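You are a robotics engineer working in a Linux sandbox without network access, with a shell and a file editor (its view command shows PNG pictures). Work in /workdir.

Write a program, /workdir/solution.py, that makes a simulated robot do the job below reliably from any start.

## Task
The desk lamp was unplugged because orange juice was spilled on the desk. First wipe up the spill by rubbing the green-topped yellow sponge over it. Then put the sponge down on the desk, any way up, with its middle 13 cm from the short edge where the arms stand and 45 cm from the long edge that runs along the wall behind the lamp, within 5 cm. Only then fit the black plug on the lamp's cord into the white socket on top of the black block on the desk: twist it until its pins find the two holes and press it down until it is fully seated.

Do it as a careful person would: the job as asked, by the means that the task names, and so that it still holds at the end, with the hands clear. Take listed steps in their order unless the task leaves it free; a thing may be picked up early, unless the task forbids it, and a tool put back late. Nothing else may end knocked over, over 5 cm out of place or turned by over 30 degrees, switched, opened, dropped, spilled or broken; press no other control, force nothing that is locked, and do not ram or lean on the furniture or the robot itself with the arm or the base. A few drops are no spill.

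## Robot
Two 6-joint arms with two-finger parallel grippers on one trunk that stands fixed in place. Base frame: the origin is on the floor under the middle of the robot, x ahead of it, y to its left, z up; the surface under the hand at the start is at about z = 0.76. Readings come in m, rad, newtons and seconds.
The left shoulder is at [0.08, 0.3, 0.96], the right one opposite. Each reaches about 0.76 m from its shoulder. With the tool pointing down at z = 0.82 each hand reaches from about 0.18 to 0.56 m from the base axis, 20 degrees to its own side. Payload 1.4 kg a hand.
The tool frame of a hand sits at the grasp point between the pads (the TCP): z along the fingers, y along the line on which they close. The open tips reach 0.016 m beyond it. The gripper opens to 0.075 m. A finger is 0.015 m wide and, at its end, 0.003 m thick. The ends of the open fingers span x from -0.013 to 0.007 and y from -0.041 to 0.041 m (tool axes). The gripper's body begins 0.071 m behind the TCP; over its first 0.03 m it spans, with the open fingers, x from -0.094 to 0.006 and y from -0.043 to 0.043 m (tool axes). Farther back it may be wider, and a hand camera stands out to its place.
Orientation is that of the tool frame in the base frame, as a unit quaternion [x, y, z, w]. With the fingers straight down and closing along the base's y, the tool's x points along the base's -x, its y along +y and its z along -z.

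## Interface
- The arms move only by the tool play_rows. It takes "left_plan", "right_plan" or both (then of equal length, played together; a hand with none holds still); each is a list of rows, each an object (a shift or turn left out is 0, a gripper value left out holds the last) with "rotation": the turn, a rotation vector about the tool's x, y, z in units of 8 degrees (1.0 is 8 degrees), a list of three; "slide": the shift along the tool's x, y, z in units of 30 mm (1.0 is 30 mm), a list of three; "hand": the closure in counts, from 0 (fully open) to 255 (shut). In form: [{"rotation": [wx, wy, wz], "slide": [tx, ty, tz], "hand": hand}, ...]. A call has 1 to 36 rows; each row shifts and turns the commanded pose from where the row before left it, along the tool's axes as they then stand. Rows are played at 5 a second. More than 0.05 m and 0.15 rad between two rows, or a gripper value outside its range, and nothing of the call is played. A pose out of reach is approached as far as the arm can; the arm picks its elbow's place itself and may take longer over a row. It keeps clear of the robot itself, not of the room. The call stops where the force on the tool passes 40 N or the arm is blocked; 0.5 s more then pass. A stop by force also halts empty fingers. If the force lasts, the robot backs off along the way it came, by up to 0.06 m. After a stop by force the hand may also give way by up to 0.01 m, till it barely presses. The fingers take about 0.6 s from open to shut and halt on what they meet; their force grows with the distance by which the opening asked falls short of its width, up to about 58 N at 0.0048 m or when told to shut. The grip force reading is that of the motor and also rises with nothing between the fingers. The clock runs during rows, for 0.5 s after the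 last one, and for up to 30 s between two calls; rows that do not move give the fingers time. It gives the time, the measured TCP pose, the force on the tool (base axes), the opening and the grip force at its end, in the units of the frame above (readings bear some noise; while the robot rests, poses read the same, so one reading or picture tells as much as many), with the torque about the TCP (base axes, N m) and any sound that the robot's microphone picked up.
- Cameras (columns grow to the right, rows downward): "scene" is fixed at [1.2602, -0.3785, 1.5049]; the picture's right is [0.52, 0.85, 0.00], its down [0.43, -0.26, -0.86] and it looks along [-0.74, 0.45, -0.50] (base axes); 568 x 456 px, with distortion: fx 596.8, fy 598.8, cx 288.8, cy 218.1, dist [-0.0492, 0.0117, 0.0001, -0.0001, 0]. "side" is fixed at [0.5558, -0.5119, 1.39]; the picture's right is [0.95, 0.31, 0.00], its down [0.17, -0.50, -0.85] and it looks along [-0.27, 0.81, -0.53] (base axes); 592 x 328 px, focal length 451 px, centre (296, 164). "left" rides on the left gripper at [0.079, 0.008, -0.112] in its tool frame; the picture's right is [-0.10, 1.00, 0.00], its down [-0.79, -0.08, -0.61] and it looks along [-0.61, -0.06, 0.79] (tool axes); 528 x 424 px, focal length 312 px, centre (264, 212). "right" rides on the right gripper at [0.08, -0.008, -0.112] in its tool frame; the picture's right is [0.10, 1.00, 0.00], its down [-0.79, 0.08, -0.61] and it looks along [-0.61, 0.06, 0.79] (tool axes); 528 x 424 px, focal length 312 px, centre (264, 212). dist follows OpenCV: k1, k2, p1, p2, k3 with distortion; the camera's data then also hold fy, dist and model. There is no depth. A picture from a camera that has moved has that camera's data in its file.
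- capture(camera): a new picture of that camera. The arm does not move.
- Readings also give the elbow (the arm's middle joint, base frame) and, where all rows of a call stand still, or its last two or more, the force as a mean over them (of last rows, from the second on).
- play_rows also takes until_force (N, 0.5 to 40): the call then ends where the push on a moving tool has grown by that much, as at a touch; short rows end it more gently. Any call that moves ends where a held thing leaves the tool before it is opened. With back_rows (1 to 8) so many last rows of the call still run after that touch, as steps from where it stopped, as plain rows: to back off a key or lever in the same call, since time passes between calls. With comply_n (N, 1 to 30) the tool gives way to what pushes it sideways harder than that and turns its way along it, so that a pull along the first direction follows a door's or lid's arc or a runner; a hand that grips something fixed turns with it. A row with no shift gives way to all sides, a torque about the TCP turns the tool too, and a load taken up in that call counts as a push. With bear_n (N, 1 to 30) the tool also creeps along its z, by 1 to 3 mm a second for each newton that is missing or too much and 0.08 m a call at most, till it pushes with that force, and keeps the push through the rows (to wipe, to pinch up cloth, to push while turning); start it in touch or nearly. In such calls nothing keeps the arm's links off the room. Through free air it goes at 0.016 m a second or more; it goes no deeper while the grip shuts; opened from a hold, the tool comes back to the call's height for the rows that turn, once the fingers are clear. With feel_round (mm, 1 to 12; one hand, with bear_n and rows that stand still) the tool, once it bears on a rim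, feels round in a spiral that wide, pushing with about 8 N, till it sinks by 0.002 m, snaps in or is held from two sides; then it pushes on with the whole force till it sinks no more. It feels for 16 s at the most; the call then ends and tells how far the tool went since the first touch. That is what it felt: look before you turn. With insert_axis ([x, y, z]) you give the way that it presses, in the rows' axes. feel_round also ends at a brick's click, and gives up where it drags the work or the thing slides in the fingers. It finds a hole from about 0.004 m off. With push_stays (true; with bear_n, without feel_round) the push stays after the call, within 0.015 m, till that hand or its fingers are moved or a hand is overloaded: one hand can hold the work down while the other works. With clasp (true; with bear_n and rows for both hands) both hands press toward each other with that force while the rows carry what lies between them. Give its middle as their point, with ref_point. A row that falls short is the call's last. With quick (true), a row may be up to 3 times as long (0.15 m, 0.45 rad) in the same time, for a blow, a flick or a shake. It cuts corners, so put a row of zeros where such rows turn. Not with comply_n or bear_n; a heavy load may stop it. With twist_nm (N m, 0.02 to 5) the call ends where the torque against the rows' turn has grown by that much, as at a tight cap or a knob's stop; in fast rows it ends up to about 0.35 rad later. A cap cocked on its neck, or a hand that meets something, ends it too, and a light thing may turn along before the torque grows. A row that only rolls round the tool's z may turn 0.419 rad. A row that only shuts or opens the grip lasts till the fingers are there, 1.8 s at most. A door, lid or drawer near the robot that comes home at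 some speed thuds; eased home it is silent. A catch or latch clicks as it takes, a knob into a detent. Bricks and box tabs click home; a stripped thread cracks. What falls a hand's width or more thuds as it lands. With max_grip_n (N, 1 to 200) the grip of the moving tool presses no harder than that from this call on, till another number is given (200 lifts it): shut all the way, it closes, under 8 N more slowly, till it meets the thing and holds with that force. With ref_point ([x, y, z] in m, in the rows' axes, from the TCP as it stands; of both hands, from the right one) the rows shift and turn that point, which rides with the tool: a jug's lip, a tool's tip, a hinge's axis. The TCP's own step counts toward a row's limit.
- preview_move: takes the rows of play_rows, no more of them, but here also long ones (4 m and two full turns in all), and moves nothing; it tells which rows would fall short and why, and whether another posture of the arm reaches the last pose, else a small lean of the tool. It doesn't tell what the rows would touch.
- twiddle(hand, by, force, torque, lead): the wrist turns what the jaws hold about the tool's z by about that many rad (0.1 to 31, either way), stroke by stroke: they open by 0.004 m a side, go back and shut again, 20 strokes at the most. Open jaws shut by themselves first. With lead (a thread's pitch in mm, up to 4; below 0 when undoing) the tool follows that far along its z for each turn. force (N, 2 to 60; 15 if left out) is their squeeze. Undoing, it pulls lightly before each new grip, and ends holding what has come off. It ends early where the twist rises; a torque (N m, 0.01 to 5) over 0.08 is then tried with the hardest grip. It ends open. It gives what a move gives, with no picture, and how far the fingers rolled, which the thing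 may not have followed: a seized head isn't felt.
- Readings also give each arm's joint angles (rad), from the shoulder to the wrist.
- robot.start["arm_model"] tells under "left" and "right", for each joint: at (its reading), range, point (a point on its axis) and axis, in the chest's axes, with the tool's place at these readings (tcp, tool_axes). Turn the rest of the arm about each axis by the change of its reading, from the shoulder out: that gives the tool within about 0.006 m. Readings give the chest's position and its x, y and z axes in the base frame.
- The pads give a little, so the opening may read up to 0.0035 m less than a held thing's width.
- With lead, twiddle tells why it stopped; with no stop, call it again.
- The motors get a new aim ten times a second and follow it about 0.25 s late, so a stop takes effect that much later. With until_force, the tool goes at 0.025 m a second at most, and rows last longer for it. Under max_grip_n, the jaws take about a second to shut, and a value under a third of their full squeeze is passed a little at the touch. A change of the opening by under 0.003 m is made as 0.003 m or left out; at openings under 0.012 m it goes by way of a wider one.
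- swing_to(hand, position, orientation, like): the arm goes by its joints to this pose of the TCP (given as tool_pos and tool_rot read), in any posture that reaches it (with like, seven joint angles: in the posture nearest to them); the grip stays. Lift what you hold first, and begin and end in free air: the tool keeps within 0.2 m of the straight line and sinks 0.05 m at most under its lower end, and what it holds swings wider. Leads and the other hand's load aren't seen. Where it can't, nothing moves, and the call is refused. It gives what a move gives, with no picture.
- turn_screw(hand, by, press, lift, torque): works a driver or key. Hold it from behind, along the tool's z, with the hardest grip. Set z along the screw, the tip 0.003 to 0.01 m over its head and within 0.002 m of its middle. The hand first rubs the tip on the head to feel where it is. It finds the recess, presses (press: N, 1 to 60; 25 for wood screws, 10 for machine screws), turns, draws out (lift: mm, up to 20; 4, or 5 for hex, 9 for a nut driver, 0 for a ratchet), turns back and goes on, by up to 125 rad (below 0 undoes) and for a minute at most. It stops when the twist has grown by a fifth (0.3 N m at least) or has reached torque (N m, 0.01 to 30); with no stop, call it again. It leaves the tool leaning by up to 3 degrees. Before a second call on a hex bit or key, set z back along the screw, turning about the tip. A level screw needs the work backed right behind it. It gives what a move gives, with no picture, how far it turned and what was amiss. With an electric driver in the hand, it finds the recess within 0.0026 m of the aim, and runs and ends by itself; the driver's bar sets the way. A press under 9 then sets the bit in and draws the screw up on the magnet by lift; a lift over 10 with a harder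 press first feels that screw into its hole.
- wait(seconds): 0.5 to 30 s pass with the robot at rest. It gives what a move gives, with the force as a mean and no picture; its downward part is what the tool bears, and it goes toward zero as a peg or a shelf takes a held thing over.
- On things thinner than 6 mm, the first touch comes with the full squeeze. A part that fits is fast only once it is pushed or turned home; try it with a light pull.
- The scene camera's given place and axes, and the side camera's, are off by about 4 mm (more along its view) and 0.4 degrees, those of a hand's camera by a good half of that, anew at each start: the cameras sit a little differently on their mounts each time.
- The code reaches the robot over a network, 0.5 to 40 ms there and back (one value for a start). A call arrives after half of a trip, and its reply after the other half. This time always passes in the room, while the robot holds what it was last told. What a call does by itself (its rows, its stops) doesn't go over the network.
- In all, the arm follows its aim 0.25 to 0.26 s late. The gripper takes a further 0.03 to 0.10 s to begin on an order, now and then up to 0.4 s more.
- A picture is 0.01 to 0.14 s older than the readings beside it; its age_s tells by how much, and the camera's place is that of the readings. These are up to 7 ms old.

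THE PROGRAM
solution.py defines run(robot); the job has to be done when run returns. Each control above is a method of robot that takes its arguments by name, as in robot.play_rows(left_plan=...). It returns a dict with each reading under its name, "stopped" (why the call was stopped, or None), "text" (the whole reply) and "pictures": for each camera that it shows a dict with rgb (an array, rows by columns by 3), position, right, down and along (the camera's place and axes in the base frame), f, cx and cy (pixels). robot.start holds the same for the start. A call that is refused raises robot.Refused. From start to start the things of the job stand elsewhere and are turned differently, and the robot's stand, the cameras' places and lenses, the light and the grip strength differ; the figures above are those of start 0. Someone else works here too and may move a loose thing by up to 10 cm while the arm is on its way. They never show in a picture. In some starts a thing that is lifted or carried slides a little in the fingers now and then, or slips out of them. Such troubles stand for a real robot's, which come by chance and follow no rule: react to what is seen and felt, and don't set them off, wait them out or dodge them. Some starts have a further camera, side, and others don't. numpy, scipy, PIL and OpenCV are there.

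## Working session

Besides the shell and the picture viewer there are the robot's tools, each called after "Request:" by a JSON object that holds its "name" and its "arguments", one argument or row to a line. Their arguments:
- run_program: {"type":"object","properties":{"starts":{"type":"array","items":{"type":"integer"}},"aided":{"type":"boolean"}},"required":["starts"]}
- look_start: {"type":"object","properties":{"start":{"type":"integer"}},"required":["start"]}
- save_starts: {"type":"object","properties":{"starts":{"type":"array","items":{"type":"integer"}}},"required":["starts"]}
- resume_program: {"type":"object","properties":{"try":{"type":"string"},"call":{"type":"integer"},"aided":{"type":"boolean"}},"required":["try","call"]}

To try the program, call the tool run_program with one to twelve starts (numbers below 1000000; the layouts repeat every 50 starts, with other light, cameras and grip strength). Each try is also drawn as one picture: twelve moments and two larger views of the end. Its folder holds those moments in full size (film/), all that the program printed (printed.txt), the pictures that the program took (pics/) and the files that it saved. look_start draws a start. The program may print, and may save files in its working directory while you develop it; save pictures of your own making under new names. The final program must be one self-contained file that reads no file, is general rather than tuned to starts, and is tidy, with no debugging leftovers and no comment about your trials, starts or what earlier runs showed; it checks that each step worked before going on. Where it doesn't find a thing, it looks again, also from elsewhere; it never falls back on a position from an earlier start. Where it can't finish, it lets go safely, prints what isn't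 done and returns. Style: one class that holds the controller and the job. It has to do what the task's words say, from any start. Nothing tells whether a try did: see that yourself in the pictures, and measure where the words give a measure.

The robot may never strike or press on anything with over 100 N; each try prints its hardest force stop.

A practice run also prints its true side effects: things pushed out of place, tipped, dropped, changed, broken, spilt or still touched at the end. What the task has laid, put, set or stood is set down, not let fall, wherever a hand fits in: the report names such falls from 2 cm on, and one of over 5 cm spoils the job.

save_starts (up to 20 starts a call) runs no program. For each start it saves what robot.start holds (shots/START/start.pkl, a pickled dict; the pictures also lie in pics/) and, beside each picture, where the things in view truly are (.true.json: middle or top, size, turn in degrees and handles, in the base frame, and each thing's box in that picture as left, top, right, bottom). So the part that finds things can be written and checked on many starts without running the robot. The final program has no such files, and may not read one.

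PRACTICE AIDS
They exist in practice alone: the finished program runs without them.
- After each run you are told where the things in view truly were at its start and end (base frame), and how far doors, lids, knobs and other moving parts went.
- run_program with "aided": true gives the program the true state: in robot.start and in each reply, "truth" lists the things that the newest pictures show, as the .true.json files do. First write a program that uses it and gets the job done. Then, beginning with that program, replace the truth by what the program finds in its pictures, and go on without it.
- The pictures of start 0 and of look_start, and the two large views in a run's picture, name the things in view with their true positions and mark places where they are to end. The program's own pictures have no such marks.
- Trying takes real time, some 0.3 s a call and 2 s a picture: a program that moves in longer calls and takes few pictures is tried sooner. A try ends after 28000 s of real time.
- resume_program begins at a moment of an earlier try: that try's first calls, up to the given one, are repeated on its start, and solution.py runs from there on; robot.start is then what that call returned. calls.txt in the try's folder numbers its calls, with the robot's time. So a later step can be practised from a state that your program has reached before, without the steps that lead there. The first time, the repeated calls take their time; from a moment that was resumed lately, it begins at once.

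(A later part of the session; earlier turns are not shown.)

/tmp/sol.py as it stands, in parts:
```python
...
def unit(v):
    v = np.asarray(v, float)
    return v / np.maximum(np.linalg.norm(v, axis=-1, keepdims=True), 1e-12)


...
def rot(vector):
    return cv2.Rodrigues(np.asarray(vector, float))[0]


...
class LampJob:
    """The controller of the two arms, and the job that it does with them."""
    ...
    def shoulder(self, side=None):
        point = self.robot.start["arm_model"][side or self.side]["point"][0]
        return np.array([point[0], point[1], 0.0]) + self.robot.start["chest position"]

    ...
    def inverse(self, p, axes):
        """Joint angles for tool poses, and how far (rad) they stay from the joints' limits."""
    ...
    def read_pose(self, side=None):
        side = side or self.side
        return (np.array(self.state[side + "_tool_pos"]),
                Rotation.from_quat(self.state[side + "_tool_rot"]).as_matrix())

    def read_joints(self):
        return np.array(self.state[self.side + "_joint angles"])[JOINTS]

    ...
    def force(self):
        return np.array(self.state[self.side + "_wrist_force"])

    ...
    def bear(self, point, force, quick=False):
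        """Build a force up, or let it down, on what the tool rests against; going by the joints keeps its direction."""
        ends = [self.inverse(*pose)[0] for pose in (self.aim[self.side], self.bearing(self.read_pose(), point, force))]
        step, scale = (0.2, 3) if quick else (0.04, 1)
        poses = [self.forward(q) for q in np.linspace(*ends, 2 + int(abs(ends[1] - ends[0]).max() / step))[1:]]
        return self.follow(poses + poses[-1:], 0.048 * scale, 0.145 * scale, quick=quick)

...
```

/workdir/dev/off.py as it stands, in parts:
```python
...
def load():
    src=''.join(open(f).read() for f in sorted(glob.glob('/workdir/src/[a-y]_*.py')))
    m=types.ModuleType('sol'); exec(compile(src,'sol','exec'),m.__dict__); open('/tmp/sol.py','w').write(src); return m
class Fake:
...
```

```bash
cd /workdir && cat > /tmp/t91.py <<'E'
import sys; sys.path.insert(0,'/workdir/dev')
from off import *
S=load(); rows=[]
for f in sorted(glob.glob('/workdir/runs/04[4-8]_*/log.pkl')):
    start,log,cal=pickle.load(open(f,'rb')); d=S.LampJob(Fake(start)); prev=None
    for i,(n,k,r) in enumerate(log):
        if n!='play_rows': continue
        side=d.side='left' if 'left_plan' in k else 'right'; d.state=r; p,A=d.aim[side]
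        for row in k[side+'_plan']: p,A=p+A@np.array(row['slide'])*0.03,A@S.rot(np.array(row['rotation'])*np.radians(8))
        bad=r['stopped'] or 'out of reach' in r['text']; d.aim[side]=d.read_pose() if bad else (p,A)
        t=[t for t in r.get('truth') or [] if t['name']=='lamp plug']
        if 'quick' in k and t and 0.81<t[0]['centre'][2]<0.827 and r[side+'_grip_width']<0.03 and r[side+'_grip_width']>0.02:
            t=t[0]; cur=dict(run=f.split('/')[-2],i=i+1,q=d.read_joints(),aim=d.inverse(*d.aim[side])[0],qi=d.inverse(*d.read_pose())[0],p=d.read_pose()[0],A=d.read_pose()[1],F=d.force(),M=np.array(r[side+'_ft_torque']),z=(t['centre'][2]+sum(t['foot_top_z']))/3,bad=bool(bad),quick=k['quick'],sh=d.shoulder())
            if prev and prev['i']==i: rows.append((prev,cur))
            prev=cur
pickle.dump(rows,open('/tmp/bear.pkl','wb')); print(len(rows))
E
python3 /tmp/t91.py; cat > /tmp/t92.py <<'E'
import sys; sys.path.insert(0,'/workdir/dev')
from off import *
from scipy.optimize import least_squares
np.set_printoptions(precision=3,suppress=True,linewidth=220)
S=load(); rows=pickle.load(open('/tmp/bear.pkl','rb'))
def plane(c):
    out=S.unit((c['p']-c['sh'])*[1,1,0]); q=c['q']; an=np.array([q[1],q[1]+q[2]-S.FOREARM_KINK]); L=np.array([S.UPPER_ARM,S.FOREARM])
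    o=np.vstack([[0.02,0],[0.02,0]+np.cumsum(np.c_[L*np.sin(an),L*np.cos(an)],0)]); t=np.array([(c['p']-c['sh'])@out,c['p'][2]-c['sh'][2]])
    J=np.c_[(t-o)[:,1],-(t-o)[:,0]].T; F=-np.array([c['F']@out,c['F'][2]]); return t,J,F,J.T@F-c['M']@np.cross(S.UP,out)
X=[];Y=[];T=[];D=[]
for a,b in rows:
    ta,Ja,Fa,Ta=plane(a); tb,Jb,Fb,Tb=plane(b)
    if abs(b['q'][4]-1.57)<0.35 and not b['bad']: T.append(Tb); D.append((b['aim']-b['qi'])[1:4])
    if abs(a['z']-b['z'])<0.0008 and abs(b['q'][4]-1.57)<0.35: X.append(np.c_[(Ja+Jb)/2*(Tb-Ta),Fb-Fa]); Y.append(tb-ta)
T,D=np.array(T),np.array(D); print('K',(T*D).sum(0)/(D*D).sum(0),'res',(T-D*(T*D).sum(0)/(D*D).sum(0)).std(0))
X,Y=np.vstack(X),np.concatenate(Y)
for cols in ([0,1,2,3],[0,1,2],[0,2],[0],[2],[1,2]):
    f=least_squares(lambda c:(X[:,cols]@c-Y*1000),np.zeros(len(cols)),loss='soft_l1'); print(cols,f.x,'res',np.median(abs(f.fun.reshape(-1,2)),0),len(Y))
for a,b in rows:
    if a['run'] in('047_start8','046_start7') and (298<b['i']<312 or 128<b['i']<140): print(b['i'],b['bad'],b['q'][1:4],'dq',(b['q']-a['q'])[1:4],'F',plane(b)[2].round(),'tau',plane(b)[3].round(1),(plane(b)[0]*1000).round(1))
E
python3 /tmp/t92.py
```

```text
235
K [76.449 80.106 10.659] res [0.951 1.669 0.504]
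[0, 1, 2, 3] [ 0.7    2.935 -3.862  0.022] res [1.232 1.863] 204
[0, 1, 2] [ 0.709  2.962 -3.574] res [1.187 1.931] 204
[0, 2] [1.2   5.569] res [1.447 1.794] 204
[0] [1.894] res [1.994 1.638] 204
[2] [11.426] res [1.187 2.742] 204
[1, 2] [ 4.453 -6.235] res [1.062 2.201] 204
301 False [ 1.25   0.792 -0.023] dq [-0.001  0.015 -0.014] F [  3. -15.] tau [10.   6.   2.6] [ 713.3 -117.1]
302 True [ 1.211  0.93  -0.237] dq [-0.039  0.138 -0.214] F [13. -7.] tau [ 2.9  0.  -0.5] [ 717.4 -108.6]
303 False [ 1.213  0.951 -0.239] dq [ 0.002  0.021 -0.002] F [-10.  -8.] tau [7.2 6.  3.2] [ 713.9 -118.2]
304 False [ 1.21   0.976 -0.264] dq [-0.003  0.025 -0.025] F [-14. -11.] tau [9.5 8.1 4.1] [ 711.8 -122.7]
305 True [ 1.182  1.112 -0.492] dq [-0.028  0.136 -0.228] F [13.  0.] tau [-1.4 -2.7 -1.2] [ 711.3 -114.9]
306 False [ 1.192  1.056 -0.391] dq [ 0.01  -0.056  0.101] F [-14.  -6.] tau [5.8 5.7 2.9] [ 711.6 -118.6]
307 False [ 1.197  1.011 -0.304] dq [ 0.005 -0.045  0.087] F [-12.  -9.] tau [7.8 6.8 3.5] [ 710.5 -121.6]
```

```bash
cd /workdir && cat >> /tmp/t92.py <<'E'
print()
out=[]
for a,b in rows:
    if b['quick']:
        f=[l.split()[2] for l in open('/workdir/runs/%s/trace.txt'%b['run']) if l.split()[:2]==[str(b['i']),'press']]
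        f=float(f[0]); t,J,F,Tq=plane(a); tau=J.T@np.array([0.15*f,-f]); lean=lambda c:np.degrees(np.arccos(-c['A'][2,2]))
        why=[l for l in open('/workdir/runs/%s/trace.txt'%b['run']) if l.split()[:2]==[str(b['i']),'!']]; why=' '.join(w for w in ('blocked','force','snap') if why and w in why[0])
        out.append((tau[2],'%s f%.0f tau %s lean %.0f%+.1f yaw %.0f gap %.1f>%.1f %s'%(b['run'][1:3]+'_'+b['run'][9:],f,tau.round(1),lean(a),lean(b)-lean(a),np.degrees(a['q'][4])-90,a['z']*1000-815.5,b['z']*1000-815.5,why if b['bad'] else why+' got %s'%plane(b)[3].round(1))))
for _,l in sorted(out): print(l)
E
python3 /tmp/t92.py | tail -n +16 | awk 'NR>18'
```

```text
46_11 f28 tau [17.3 10.   3.7] lean 69-1.2 yaw 50 gap 4.5>0.2 snap got [15.4  9.   3.5]
48_93 f28 tau [17.4 10.3  3.7] lean 53+2.1 yaw -12 gap 4.5>0.2 blocked snap
44_35 f28 tau [13.4  8.7  3.8] lean 52-1.4 yaw 5 gap 5.5>4.8  got [11.6  8.4  3.8]
44_41 f28 tau [14.6  9.1  3.8] lean 56-0.9 yaw 23 gap 7.8>6.2  got [12.8  8.7  3.8]
47_15 f28 tau [13.3  8.7  3.9] lean 53-1.2 yaw -0 gap 4.5>0.5 snap got [11.7  9.5  4.5]
46_47 f34 tau [14.5  9.5  3.9] lean 53-0.9 yaw 30 gap 8.5>8.2  got [12.2 10.1  4.5]
47_22 f28 tau [17.4 10.4  4. ] lean 59+2.8 yaw -26 gap 4.5>0.2 blocked snap
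45_31 f28 tau [17.4 10.4  4. ] lean 55+3.3 yaw 12 gap 3.8>2.5 blocked
47_29 f28 tau [13.3  8.3  4. ] lean 55-1.2 yaw -8 gap 3.5>1.2 snap got [11.3  7.   3.7]
47_31 f28 tau [17.1 10.3  4.2] lean 57+3.7 yaw -7 gap 4.5>0.5 blocked snap
48_54 f28 tau [17.3 10.2  4.4] lean 68+3.1 yaw 35 gap 4.5>3.8 blocked
48_80 f28 tau [17.6 10.4  4.5] lean 70+2.9 yaw 39 gap 4.5>2.5 blocked
46_47 f39 tau [16.6 10.9  4.5] lean 53+2.9 yaw 30 gap 7.5>7.5 blocked
44_35 f34 tau [16.3 10.5  4.6] lean 52+1.6 yaw 5 gap 4.8>2.5 blocked
44_41 f34 tau [17.7 10.9  4.7] lean 57+3.8 yaw 24 gap 4.8>4.5 blocked
46_47 f43 tau [18.3 11.7  4.9] lean 53+3.4 yaw 31 gap 4.5>0.5 force snap
47_8 f28 tau [18.9 11.6  4.9] lean 65+6.5 yaw -5 gap 9.5>9.5 blocked
45_7 f28 tau [19.2 11.7  5. ] lean 66+4.0 yaw -13 gap 4.2>0.5 blocked snap
45_31 f34 tau [21.1 12.6  5. ] lean 57+4.7 yaw 12 gap 0.5>0.2 blocked
47_8 f28 tau [18.7 11.4  5. ] lean 66+4.8 yaw -2 gap 4.5>1.5 blocked
47_7 f28 tau [19.2 11.8  5.1] lean 67+3.8 yaw -7 gap 4.5>0.5 blocked snap
46_16 f28 tau [17.2 10.3  5.1] lean 73+3.6 yaw 30 gap 2.5>0.2 blocked snap
44_35 f39 tau [18.6 11.9  5.1] lean 51+2.7 yaw 5 gap 2.2>0.5 blocked snap
45_43 f28 tau [17.2 10.4  5.1] lean 69+5.5 yaw -15 gap 10.5>10.5 blocked
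46_7 f28 tau [19.3 11.9  5.2] lean 68+1.8 yaw 6 gap 9.5>4.5 blocked
46_7 f28 tau [19.3 11.9  5.3] lean 70+9.1 yaw 6 gap 4.5>2.8 blocked
46_7 f28 tau [19.2 11.7  5.3] lean 70+6.5 yaw 6 gap 1.5>0.5 blocked snap
48_54 f34 tau [20.9 12.4  5.5] lean 68+4.0 yaw 33 gap 2.5>0.5 blocked snap
44_41 f39 tau [20.3 12.5  5.5] lean 58+3.2 yaw 24 gap 4.2>1.2 blocked snap
45_31 f34 tau [21.1 12.7  5.5] lean 61+6.8 yaw 12 gap 0.2>0.5 blocked
48_80 f34 tau [21.3 12.6  5.6] lean 71+4.3 yaw 38 gap 2.5>0.8 blocked snap
46_7 f34 tau [23.3 14.3  6.5] lean 70+6.2 yaw 6 gap 4.5>4.5 blocked
47_8 f34 tau [22.9 14.   6.5] lean 70+6.9 yaw -4 gap 6.8>6.8 force
45_43 f34 tau [21.1 12.8  7. ] lean 76+0.7 yaw -11 gap 8.5>8.5 force
45_43 f39 tau [23.9 14.4  7.9] lean 75+0.8 yaw -10 gap 8.2>8.2 blocked
46_7 f39 tau [26.7 16.3  7.9] lean 75+4.4 yaw 6 gap 4.5>4.5 force
46_7 f39 tau [26.9 16.5  8.2] lean 77+1.0 yaw 5 gap 2.8>2.2 blocked
46_7 f43 tau [29.4 18.   9. ] lean 77+1.8 yaw 5 gap 4.5>4.5 force
45_43 f43 tau [26.6 16.   9.4] lean 81-0.1 yaw -7 gap 8.2>8.2 force
```

```bash
cd /workdir && wc -l src/*.py && cat src/s_fit.py
```

```text
   105 src/a_head.py
   156 src/b_view.py
   151 src/c_socket.py
   121 src/d_desk.py
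   328 src/e_plug.py
   262 src/m_arm.py
   112 src/n_look.py
    74 src/o_room.py
   156 src/p_sponge.py
   116 src/q_plan.py
   163 src/r_plug.py
   157 src/s_fit.py
    37 src/t_job.py
  1938 total

    # --------------------------------------------------------- fitting the plug

    def hover(self, hold, holes, axes, height, within):
        """Hold the plug with its pins so high above the holes, coming from above."""
        aside = 0.008 * heading(self.radial(holes) - np.pi / 2)
        p, tool = self.carrying(hold, holes + (PIN_LENGTH + height) * UP, axes)
        return self.approach(p, tool, [0.015 * UP, 0.015 * UP + aside, 0.015 * UP], within)

    def sight(self, hold):
        """Picture the held plug over the socket; give its seat in the hand and the middle of the socket."""
        view = self.look()
        seen = fit_held_plug([view], hold, [0.0])
        if np.linalg.norm(tips_of(seen) - tips_of(hold)) > 0.0035 and seen.match > 0.4:
            hold = seen
        self.plug = self.held(hold)
        socket = view.p[2] > SOCKET_Z + 0.03 and track_socket(mask_plug(view, self.plug.face, self.plug.axes), self.socket, self.desk_azimuth)
        return hold, socket.middle if socket and np.linalg.norm(socket.middle - self.socket) < 0.007 else self.socket

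    def twist_down(self, hold, force, twist):
        """Bear straight down on the plug, and twist it to and fro."""
        (p, axes), point = self.read_pose(), middle_of(hold)
        turns = [rot(UP * twist * share) @ axes for share in (0, 1, -1, 1, -1, 0, 0)]
        return self.follow([self.bearing((p + (axes - turned) @ point, turned), point, -force * UP) for turned in turns], 0.015, 0.05)

    def seek_holes(self, hold, axes, pattern):
        """Set the pins down on the socket, here and there, until they sink in; give the plug's seat in the hand, or None."""
        self.lead, plate = np.zeros(6), -1.0
        if not self.carry_plug(hold, *self.carrying(hold, self.socket + 0.045 * UP, axes)):
            return None
        self.hover(hold, self.socket, axes, 0.012, 0.002)
        hold, holes = self.sight(hold)
        frame = rot(UP * azimuth_of(self.pose()[1][:, 2]))
        for along, across, turn in pattern:
            if self.state["stopped"] or not self.holding():
                return None
            if not self.hover(hold, holes + frame @ [along, across, 0.0], rot(UP * turn) @ axes, 0.005, 0.001):
                continue
            self.follow([(self.aim[self.side][0] - 0.0075 * UP, self.aim[self.side][1])] * 2, 0.004)
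            self.twist_down(hold, 6.0, 0.08)
            level = tips_of(self.held(hold))[2] - holes[2]
            if level < max(-0.0035, plate - 0.0015):
                self.twist_down(hold, 12.0, 0.04)
            plate = max(plate, level)
            self.bear(middle_of(hold), -2.0 * UP)
            hold, _ = self.sight(hold)
            off = tips_of(self.plug) - holes
            if self.holding() and off[2] < -0.004 and np.linalg.norm(off[:2]) < 0.02:
                return hold
        return None

    def press_home(self, hold):
        """Press the plug down, harder each time, until it snaps in; the slant makes up for the arm's flexing.

        The arm counts as blocked if it trails its command far for long, so the hardest pushes last only a moment.
        """
        point, way = middle_of(hold), 0.15 * heading(self.radial(self.socket)) - UP
        for force in PUSHES:
            pose, home = self.read_pose(), self.snapped
            steady = min(LASTING_LEAD / np.linalg.norm(rotvec(self.bearing(pose, point, way)[1] @ pose[1].T)), force, 24.0)
            built_up = all(self.holding() and self.bear(point, share * steady * way) for share in (0.8, 1.0))
            if home or self.snapped and force == PUSHES[0] or not self.holding():
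                break
            if built_up:
                self.bear(point, force * way, quick=True)

    def improve_hold(self, plug, hold, grasp):
        """Measure how the plug sits in the hand, and regrip it while that gives a better hold for the socket; None if it is lost."""
        hold = self.inspect_plug(hold)
        for _ in range(3):
            merit = hold and self.socket_attitude(as_grasps(hold, grasp))[0]
            if hold is None or merit > 0.4:
                break
            grasps = all_round(as_grasps(hold, grasp), pick(grasp, np.newaxis))
            merits, stands = self.regrip_merit(plug, grasps, self.fitting_merit(grasps))
            if merits.max() < max(merit, -0.8):
                break
            plug, grasp = stands[merits.argmax()], pick(grasps, merits.argmax())
            expected = self.regrip(hold, plug, grasp)
            hold = expected and self.inspect_plug(expected)
            if hold:
                plug = moved_plug(plug, 0.0, UP * rotvec(expected.axes.T @ hold.axes)[2])
        return hold

    def fit_held(self, hold, grasp):
        """Put the plug that is in the hand into the socket; tell whether its pins went in."""
        for attempt, steps in enumerate((7, 18, 36)):
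            hold = self.inspect_plug(hold) if attempt else hold
            merit, axes = self.socket_attitude(as_grasps(hold, grasp)) if hold else (-1.0, None)
            seated = merit > -0.5 and self.seek_holes(hold, axes, SEARCH_PATTERN[:steps])
            if seated and grasp.deep:
                self.press_home(seated)
            if seated or merit <= -0.5 or not self.holding():
                break
        return bool(seated)

    def leave_plug(self, grasp):
        self.let_go(grasp.opening + 0.008, self.way_off(self.pose()[1]))

    def press_again(self, plug, lean):
        """Take the plug that stands in the socket by its neck and press it home."""
        grasps = plug_grasps(NECK_LEANS, (), 10)
        aside = abs(wrap(azimuth_of((plug.axes @ grasps.axes)[..., 1]) - np.pi / 2 - self.radial(self.socket)))
        grasp = pick(grasps, (self.pick_merit(plug, grasps) - 0.5 * aside - 0.8 * abs(grasps.lean - lean)).argmax())
        hold = self.take_plug(plug, grasp)
        if hold:
            self.twist_down(hold, 12.0, 0.03)
            self.press_home(hold)
            self.leave_plug(grasp)

    def bring_plug(self, grasps, fitting):
        """Take the plug to the socket, or else to a pose from which that is easier."""
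        plug = self.find_plug()
        regripped = self.regrip_merit(plug, grasps, fitting)[0].reshape(-1, 72).max(1).repeat(72)
        fitting = np.maximum(fitting, regripped - 0.3 * grasps.axes[:, 0, 1] ** 8)
        best, merit = self.plan_plug(plug, grasps, fitting)
        grasp, place = pick(grasps, best), None
        if merit < 0.3:
            shift = self.plan_shift(self.better_places(plug, grasps, fitting), *self.shift_holds(plug))
            if shift[0] > merit + 0.15:
                merit, grasp, place = shift
        if merit < -1.5:
            raise GiveUp("the plug lies where the hand cannot take it")
        hold = self.take_plug(plug, grasp)
        if hold is None:
            return
        if place is None:
            hold = self.improve_hold(plug, hold, grasp)
            if hold is None or self.fit_held(hold, grasp) or not self.holding():
                return self.leave_plug(grasp)
            places = self.better_places(plug, grasps, fitting) + [
                Record(**vars(put_plug(stood_up(self.plug), spot, 0.0)), merit=-0.8) for spot, _, _ in self.cord_spots(plug, [0.0])[1]]
            place = self.plan_shift(places, as_grasps(hold, grasp), np.ones(1))[2]
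        self.places_tried.append(place)
        self.set_plug_down(hold, *self.carrying(hold, place.face, place.axes))
        self.let_go(grasp.opening)

    def plug_in(self):
        """Fit the plug into the socket, until it is heard to snap in and the pictures show no gap under it."""
        grasps = plug_grasps(NECK_LEANS[NECK_LEANS <= 85], range(25, 71, 5), 5)
        fitting = self.fitting_merit(grasps)
        if fitting.max() < -0.2:
            raise GiveUp("the socket is out of reach")
        leans = [0.6, 0.75, 0.5, 0.9]
        entered = None
        for _ in range(16):
            if entered:
                self.press_again(entered, leans.pop(0))
            else:
                self.snapped = False
                self.bring_plug(grasps, fitting)
            entered = np.linalg.norm((self.plug.face - self.socket)[:2]) < 0.05 and self.plug_in_socket()
            if entered and self.snapped and entered.gap < 0.003:
                return
            if entered and not leans:
                break
        raise GiveUp("the plug did not snap home" if entered else "the plug is not in the socket")
```

```bash
cd /workdir && cat src/a_head.py src/m_arm.py src/t_job.py
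```

```text
"""Wipe up the spill, put the sponge away, and plug the desk lamp in."""

from itertools import combinations, product
from types import SimpleNamespace as Record

import cv2
import numpy as np
from scipy.ndimage import gaussian_filter1d, maximum_filter1d, median_filter, minimum_filter1d
from scipy.optimize import least_squares
from scipy.spatial import cKDTree
from scipy.spatial.transform import Rotation

UP = np.array([0.0, 0.0, 1.0])
DESK_Z, SAFE_Z = 0.76, 0.9
GOAL_FROM_SHORT_EDGE, GOAL_FROM_LONG_EDGE = 0.13, 0.45

# The arm: link lengths, and the grasp point as seen from the wrist's yaw axis.
SHOULDER_OUT, UPPER_ARM, FOREARM, FOREARM_KINK, WRIST_LINK = 0.02, 0.264, 0.2522, 0.2402, 0.074
WRIST_TO_TCP = np.array([0.044, 0.0, 0.1663])
WRIST_RADIUS = 0.07
# How far ahead the robot's trunk and its stand reach, and the stand's top.
TRUNK_FRONT, STAND_FRONT, STAND_TOP = 0.125, 0.168, 0.875
SIDES = {"left": 1.0, "right": -1.0}
JOINTS = [0, 1, 3, 4, 5, 6]
JOINT_STIFFNESS = np.array([80.0, 80.0, 80.0, 10.0, 10.0, 10.0])

# The hand, in tool axes: the corners of a finger, with y counted outward from its pad.
FULL_OPENING = 0.075
FINGER = np.array([[0.006, 0.0, 0.016], [-0.004, 0.0, 0.016], [0.006, 0.003, 0.016], [-0.004, 0.003, 0.016],
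                   [-0.094, 0.0, -0.071], [-0.094, 0.012, -0.071], [0.006, 0.0, -0.071],
                   [0.006, 0.023, -0.04], [0.006, 0.027, -0.062]])
FINGERTIPS = np.array([[0.0055, 0.04, 0.0155], [0.0055, -0.04, 0.0155]])
# Balls (x, y, z, radius) that cover a finger, and the rest of the hand with its camera.
FINGER_BALLS = np.array([[0.001, 0.0015, 0.012, 0.004], [0.0, 0.004, -0.008, 0.007], [-0.004, 0.009, -0.025, 0.01],
                         [-0.007, 0.012, -0.042, 0.013], [-0.008, 0.013, -0.062, 0.015], [-0.025, 0.003, -0.012, 0.005],
                         [-0.05, 0.005, -0.036, 0.007], [-0.085, 0.006, -0.068, 0.009]])
HAND_BALLS = np.array([[x, y, -0.091, 0.021] for x in (-0.074, -0.044, -0.014) for y in (-0.028, 0.0, 0.028)]
                      + [[-0.044, 0.0, -0.13, 0.04], [-0.044, 0.0, -0.17, 0.045], [0.04, 0.0, -0.125, 0.016],
                         [0.079, -0.015, -0.112, 0.02], [0.079, 0.015, -0.112, 0.02]])
SPONGE_BALLS, PLUG_BALLS = np.array([[0.0, 0.0, 0.005, 0.03]]), np.array([[0.0, 0.0, 0.005, 0.05]])
PINCH_POINT = np.array([-0.002, 0.0, 0.005])
GAZE = np.array([-0.33, 0.0, 0.944])

# The things of the job, as made.
SPONGE_GRIP, APPROACH = 12.0, 0.04
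WOOD_CHROMA = np.array([0.39, -0.48])
SPONGE_SIZE, SPONGE_ROUNDING = np.array([0.09, 0.06, 0.031]), 0.005
SOCKET_Z, SOCKET_RING, BLOCK_HALF = DESK_Z + 0.045, 0.025, 0.053
PLATE_HALF, PLATE_ROUNDING = 0.0425, 0.0035
WALL_BEHIND_SOCKET, BULKY_HEIGHT = 0.165, 0.092
LAMP_FROM_SOCKET = np.array([0.26, 0.04, 0.0])
# The plug's outline: distance from its face toward the cord, and radius.
PLUG_PROFILE = np.array([[0, 0], [0, 18], [12, 18], [21, 12.6], [35.5, 11.3], [39, 8.5], [40, 4.5], [40.1, 0]]) / 1000
PLUG_MIDDLE = 0.016
PIN_OFFSET, PIN_LENGTH, PIN_RADIUS = 0.0095, 0.019, 0.0023
PIN_CONTRASTS = np.array([[0.5, 1.2, 0.0], [0.5, 0.0, 0.0], [0.0, -0.1, 1.0]], np.float32)
# Where the pins are set down, likeliest first: steps along and across the camera's view, and a turn of the plug.
SEARCH_STEPS = [(0, 0, 0)] + sorted(product(range(-3, 4), repeat=3), key=lambda steps: np.square(steps) @ [0.7, 1.6, 1.1])
SEARCH_PATTERN = np.array(SEARCH_STEPS) * [0.0025, 0.002, 0.17]
NECK_LEANS = np.r_[25:60:5, 60:85:2.5, 85:101:5]
# By the tilt at which the plug is let go: the chances that it ends lying to the right, standing, or lying to the left.
ENDINGS = {-90: (1.0, 0.0, 0.0), -55: (0.95, 0.05, 0.0), -25: (0.7, 0.2, 0.1), 0: (0.3, 0.4, 0.3),
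           25: (0.1, 0.2, 0.7), 55: (0.0, 0.05, 0.95), 90: (0.0, 0.0, 1.0)}
PUSHES, LASTING_LEAD = (28.0, 34.0, 39.0, 43.0), 0.52


class GiveUp(Exception):
    """A step of the job cannot be finished."""


def unit(v):
    v = np.asarray(v, float)
    return v / np.maximum(np.linalg.norm(v, axis=-1, keepdims=True), 1e-12)


def limited(v, length):
    return v * min(1.0, length / max(np.linalg.norm(v), 1e-12))


def rot(vector):
    return cv2.Rodrigues(np.asarray(vector, float))[0]


def rotvec(matrix):
    return Rotation.from_matrix(matrix).as_rotvec()


def heading(azimuth):
    return np.stack([np.cos(azimuth), np.sin(azimuth), np.zeros_like(azimuth, float)], -1)


def azimuth_of(v):
    return np.arctan2(v[..., 1], v[..., 0])


def wrap(angle, period=2 * np.pi):
    return (angle + period / 2) % period - period / 2


def leaning(azimuth, lean):
    """Tool axes with the fingers leaning from straight down toward an azimuth."""
    azimuth, lean = np.broadcast_arrays(np.asarray(azimuth, float), lean)
    z = heading(azimuth) * np.sin(lean)[..., None] - UP * np.cos(lean)[..., None]
    y = heading(azimuth + np.pi / 2)
    return np.stack([np.cross(y, z), y, z], -1)


class LampJob:
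    """The controller of the two arms, and the job that it does with them."""

    def __init__(self, robot):
        self.robot = robot
        self.state = robot.start
        self.side = "left"
        self.aim = {side: self.read_pose(side) for side in SIDES}
        pictures = robot.start["pictures"]
        self.gains = {name: white_balance(picture) for name, picture in pictures.items()}
        self.first_views = {name: make_view(picture, self.gains[name]) for name, picture in pictures.items()}
        self.mount = {}
        for side in SIDES:
            (p, axes), view = self.aim[side], self.first_views[side]
            self.mount[side] = axes.T @ (view.p - p), axes.T @ view.axes
            mask_hand(view, (p, axes), self.state[side + "_grip_width"], 12)
        self.joint_error = np.zeros(6)
        self.camera_error = np.zeros(6)
        self.lead = np.zeros(6)
        self.shut = False
        self.snapped = False
        self.views = []
        self.socket = None
        self.desk_azimuth = None
        self.corner = None
        self.bulky = None
        self.sponge = None
        self.plug = None
        self.plug_home = None
        self.places_tried = []

    # -------------------------------------------------------------- kinematics

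    def shoulder(self, side=None):
        point = self.robot.start["arm_model"][side or self.side]["point"][0]
        return np.array([point[0], point[1], 0.0]) + self.robot.start["chest position"]

    def radial(self, p):
        return azimuth_of(p - self.shoulder())

    def forward(self, q):
        """The tool's position and axes at these joint angles."""
        mirror = SIDES[self.side]
        angles = np.array([q[1], q[1] + q[2] - FOREARM_KINK, q[1] + q[2] + q[3]])
        links = np.array([UPPER_ARM, FOREARM, WRIST_LINK])
        swing = rot(UP * -mirror * q[0])
        axes = (swing @ rot([0, angles[2], 0]) @ rot([-mirror * (q[4] - np.pi / 2), 0, 0])
                @ rot(UP * -mirror * q[5]))
        wrist = swing @ [SHOULDER_OUT + links @ np.sin(angles), 0, links @ np.cos(angles)]
        return self.shoulder() + wrist + axes @ WRIST_TO_TCP, axes

    def inverse(self, p, axes):
        """Joint angles for tool poses, and how far (rad) they stay from the joints' limits."""
        mirror = SIDES[self.side]
        wrist = p - axes @ WRIST_TO_TCP - self.shoulder()
        swing = azimuth_of(wrist)
        out, across = heading(swing), heading(swing + np.pi / 2)
        x, z = axes[..., 0], axes[..., 2]
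        sideways = np.clip((z * across).sum(-1), -1, 1)
        link = unit(z - sideways[..., None] * across)
        pitch = np.arctan2((link * out).sum(-1), link[..., 2]) % (2 * np.pi)
        r = (wrist * out).sum(-1) - SHOULDER_OUT - WRIST_LINK * np.sin(pitch)
        h = wrist[..., 2] - WRIST_LINK * np.cos(pitch)
        cosine = (r * r + h * h - UPPER_ARM ** 2 - FOREARM ** 2) / (2 * UPPER_ARM * FOREARM)
        bend = np.arccos(np.clip(cosine, -1, 1))
        upper = np.arctan2(r, h) - np.arctan2(FOREARM * np.sin(bend), UPPER_ARM + FOREARM * np.cos(bend))
        unrolled = np.cross(across, link)
        roll = np.arctan2((np.cross(unrolled, x) * z).sum(-1), (unrolled * x).sum(-1))
        elbow = bend + FOREARM_KINK
        q = np.stack([-mirror * swing, upper, elbow, pitch - upper - elbow,
                      np.pi / 2 + mirror * np.arcsin(sideways), -mirror * roll], -1)
        limits = np.array(self.robot.start["arm_model"][self.side]["range"])[JOINTS]
        read = q - self.joint_error
        margin = np.minimum(read - limits[:, 0], limits[:, 1] - read).min(-1)
        return q, np.minimum(margin, np.where(cosine < 1, bend - 0.2, 0.8 - cosine))

    def margin(self, p, axes):
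        """How well the arm reaches tool poses; room between the hand and the robot's body counts like joint travel."""
        x, z = (np.asarray(p)[..., k, None] + axes[..., k, :] @ HAND_BALLS[:, :3].T for k in (0, 2))
        room = np.minimum(x - TRUNK_FRONT, np.maximum(x - STAND_FRONT, z - STAND_TOP)) - HAND_BALLS[:, 3]
        return np.minimum(self.inverse(p, axes)[1], 12.0 * room.min(-1))

    def read_pose(self, side=None):
        side = side or self.side
        return (np.array(self.state[side + "_tool_pos"]),
                Rotation.from_quat(self.state[side + "_tool_rot"]).as_matrix())

    def read_joints(self):
        return np.array(self.state[self.side + "_joint angles"])[JOINTS]

    def displaced(self, p, axes, q, change):
        """Where a pose that belongs to the joint angles q gets to when they change."""
        p0, axes0 = self.forward(q)
        p1, axes1 = self.forward(q + change)
        turn = axes1 @ axes0.T
        return p1 + turn @ (p - p0), turn @ axes

    def pose(self):
        """The calibrated pose of the tool."""
        return self.displaced(*self.read_pose(), self.read_joints(), self.joint_error)

    def as_read(self, p, axes):
        """The pose that the readings show when the tool is truly at this one."""
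        return self.displaced(p, axes, self.inverse(p, axes)[0], -self.joint_error)

    def opening(self):
        return self.state[self.side + "_grip_width"]

    def holding(self):
        return self.shut and self.opening() > 0.015

    def force(self):
        return np.array(self.state[self.side + "_wrist_force"])

    # ------------------------------------------------------------------ motion

    def play(self, poses, opening=None, **options):
        """Lead the commanded pose through these poses; tell whether all rows ran."""
        for first in range(0, len(poses), 36):
            part = poses[first:first + 36]
            rows, (p, axes) = [], self.aim[self.side]
            for p1, axes1 in part:
                rows.append({"slide": (axes.T @ (p1 - p) / 0.03).tolist(),
                             "rotation": (rotvec(axes.T @ axes1) / np.radians(8)).tolist()})
                if opening is not None:
                    rows[-1]["hand"] = int(round(255 * (1 - opening / FULL_OPENING)))
                p, axes = p1, axes1
            self.state = self.robot.play_rows(**{self.side + "_plan": rows}, **options)
            self.aim[self.side] = part[-1]
            self.shut = self.shut if opening is None else opening == 0
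            self.snapped |= "snap" in self.state["text"]
            if self.state["stopped"] or "out of reach" in self.state["text"]:
                self.aim[self.side] = self.read_pose()
                return False
        return True

    @staticmethod
    def line(start, end, step=0.03, turn=0.12):
        """Poses along the straight way from one pose to another."""
        shift, twist = end[0] - start[0], rotvec(end[1] @ start[1].T)
        count = max(1, int(np.ceil(max(np.linalg.norm(shift) / step, np.linalg.norm(twist) / turn))))
        return [(start[0] + shift * k / count, rot(twist * k / count) @ start[1]) for k in range(1, count + 1)]

    def way(self, start, end, step):
        """The straight way, or the way by the joints where that leaves the arm's reach."""
        poses = self.line(start, end, step)
        way = [*map(np.array, zip(start, *poses))]
        q, margin = self.inverse(*way)[0], self.margin(*way)
        if margin.min() > min(margin[0], margin[-1], 0.1) - 0.05:
            return poses
        corners = [self.forward(angles) for angles in np.linspace(q[0], q[-1], len(poses) + 3)[1:-1]]
        corners = [start] + corners + [end]
        return [pose for a, b in zip(corners, corners[1:]) for pose in self.line(a, b, step)]

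    def move(self, p, axes=None, within=None, step=0.03, **options):
        """Go to a pose; with a tolerance, aim off until the soft joints are there."""
        goal = self.as_read(np.asarray(p, float), self.pose()[1] if axes is None else axes)
        if not self.play(self.way(self.aim[self.side], goal, step), **options):
            return False
        return within is None or self.settle(goal, within)

    def settle(self, goal, within):
        for attempt in range(6):
            now, aim = self.read_pose(), self.aim[self.side]
            miss, twist = goal[0] - now[0], rotvec(goal[1] @ now[1].T)
            if np.linalg.norm(miss) < within:
                break
            gain = 1.0 if attempt == 0 else 0.8
            lead = limited(aim[0] + gain * miss - goal[0], 0.025)
            if not self.play(self.line(aim, (goal[0] + lead, rot(gain * twist) @ aim[1]))):
                return False
        return True

    def grip(self, opening, **options):
        self.play([self.aim[self.side]] * 2, opening, **options)

    def rest(self, rows=2):
        return self.play([self.aim[self.side]] * rows)

    def follow(self, corners, step, turn=0.12, **options):
        """Lead the commanded pose along straight lines through these poses."""
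        corners = [self.aim[self.side]] + corners
        return self.play([pose for a, b in zip(corners, corners[1:]) for pose in self.line(a, b, step, turn)], **options)

    def come_to(self, goal, via):
        """Come to a pose of the readings by way of these offsets, aiming off by the lead that the joints need."""
        aim = goal[0] + self.lead[:3], rot(self.lead[3:]) @ goal[1]
        return self.follow([(aim[0] + offset, aim[1]) for offset in via] + [aim, aim], 0.008)

    def learn_lead(self, goal, gain):
        """Add a share of the present miss to the lead: on the same way, the joints' friction leaves the same miss."""
        now = self.read_pose()
        lead = self.lead + gain * np.r_[goal[0] - now[0], rotvec(goal[1] @ now[1].T)]
        self.lead = np.r_[limited(lead[:3], 0.014), limited(lead[3:], 0.06)]

    def approach(self, p, axes, via, within):
        """Come to a pose again and again until the tool is there, or is held off."""
        goal, miss = self.as_read(p, axes), None
        for attempt in range(4):
            if not self.come_to(goal, via):
                return False
            before, miss = miss, goal[0] - self.read_pose()[0]
            if np.linalg.norm(miss) < within or attempt and np.linalg.norm(miss - before) < 0.3 * np.linalg.norm(before):
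                break
            self.learn_lead(goal, 0.7 if attempt else 0.9)
        return True

    def bearing(self, pose, point, force):
        """The pose to command so that, held at this pose, the soft joints put a force on a point of the tool."""
        q = self.inverse(*pose)[0]
        places = np.array([p + axes @ point for p, axes in map(self.forward, q + 1e-4 * np.eye(7, 6))])
        limits = np.array(self.robot.start["arm_model"][self.side]["range"])[JOINTS]
        aim = q + (places[:6] - places[6]) / 1e-4 @ force / JOINT_STIFFNESS
        return self.forward(np.clip(aim, limits[:, 0] + 0.03, limits[:, 1] - 0.03))

    def bear(self, point, force, quick=False):
        """Build a force up, or let it down, on what the tool rests against; going by the joints keeps its direction."""
        ends = [self.inverse(*pose)[0] for pose in (self.aim[self.side], self.bearing(self.read_pose(), point, force))]
        step, scale = (0.2, 3) if quick else (0.04, 1)
        poses = [self.forward(q) for q in np.linspace(*ends, 2 + int(abs(ends[1] - ends[0]).max() / step))[1:]]
        return self.follow(poses + poses[-1:], 0.048 * scale, 0.145 * scale, quick=quick)

    def reachable(self, p, axes):
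        """The pose, leant outward as far as it takes for the arm to reach it."""
        across = heading(self.radial(p) + np.pi / 2)
        options = np.array([rot(-lean * across) @ axes for lean in np.arange(0.0, 0.7, 0.05)])
        return p, options[np.minimum(self.margin(p, options), 0.08).argmax()]

    def overpass(self, ends, height, load):
        """The corners above two poses between which the hand and its load pass the things on the desk."""
        def room(poses):
            return self.clearance(*map(np.array, zip(*poses)), self.opening(), sponge=load is not SPONGE_BALLS,
                                  plug=load is not PLUG_BALLS, load=load).min()

        for rise in np.arange(0.0, 0.1, 0.015):
            over = [self.reachable(np.r_[p[:2], max(p[2], height + rise)], axes) for p, axes in ends]
            if self.bulky is None or room(self.way(*over, 0.02)) > min(0.012, room(over) - 0.002):
                break
        return over

    def travel(self, p, axes, height=SAFE_Z, load=None, within=None, step=0.03, **options):
        """Go up, over and down to a pose, as low as this height and the things on the desk allow."""
        ends = [self.pose(), (p, axes)]
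        near = np.linalg.norm((p - ends[0][0])[:2]) < 0.02 and np.linalg.norm(rotvec(axes @ ends[0][1].T)) < 0.2
        over = [] if near else self.overpass(ends, height, load)
        for corner in [corner for corner, end in zip(over, ends) if corner[0][2] > end[0][2]] + ends[1:]:
            goal = self.as_read(*corner)
            self.play(self.way(self.aim[self.side], goal, step), **options)
            if self.state["stopped"] or np.linalg.norm(self.read_pose()[0] - goal[0]) > 0.04:
                return False
        return within is None or self.settle(goal, within)

    def let_go(self, opening=FULL_OPENING, back=None):
        """Stop pressing, open the fingers, draw them back, and rise."""
        self.bear(np.zeros(3), -UP)
        self.play([self.aim[self.side]] * 3, opening)
        p, axes = self.pose()
        back = p + (-APPROACH * axes[:, 2] if back is None else back)
        self.move(back, axes, step=0.012)
        self.move(np.r_[back[:2], max(back[2], SAFE_Z)], axes)

    # --------------------------------------------------------------- whole job

    def survey(self):
        """Find the socket, which also calibrates the arm, and then the other things of the job."""
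        views = list(self.first_views.values())
        sponge = sponge_candidates(views)[0][0]
        sockets = sorted((place for place, _ in socket_candidates(views)), key=lambda place: np.linalg.norm(place - sponge) > 0.45)
        self.choose_arm(sockets[0])
        self.find_socket(sockets)
        self.align_cameras()
        self.find_sponge(sponge)
        self.find_corner()
        self.map_desk()
        self.plug_home = middle_of(self.find_plug())
        self.map_desk()

    def withdraw(self):
        """Lower whatever is still in the hand until it rests, let go of it, and draw the arm back."""
        if self.holding():
            p, axes = self.pose()
            self.move(np.r_[p[:2], DESK_Z + 0.02], axes, step=0.005, until_force=8)
        if self.shut:
            self.let_go()
        self.park()

    def run(self):
        steps = [("look the desk over", self.survey), ("wipe up the spill and put the sponge away", self.clean_up),
                 ("fit the plug", self.plug_in)]
        try:
            while steps:
                steps[0][1]()
                steps.pop(0)
            print("The job is done.")
        except (GiveUp, self.robot.Refused) as trouble:
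            print(f"Not done: {'; '.join(name for name, _ in steps)} ({trouble}).")
        self.withdraw()
```

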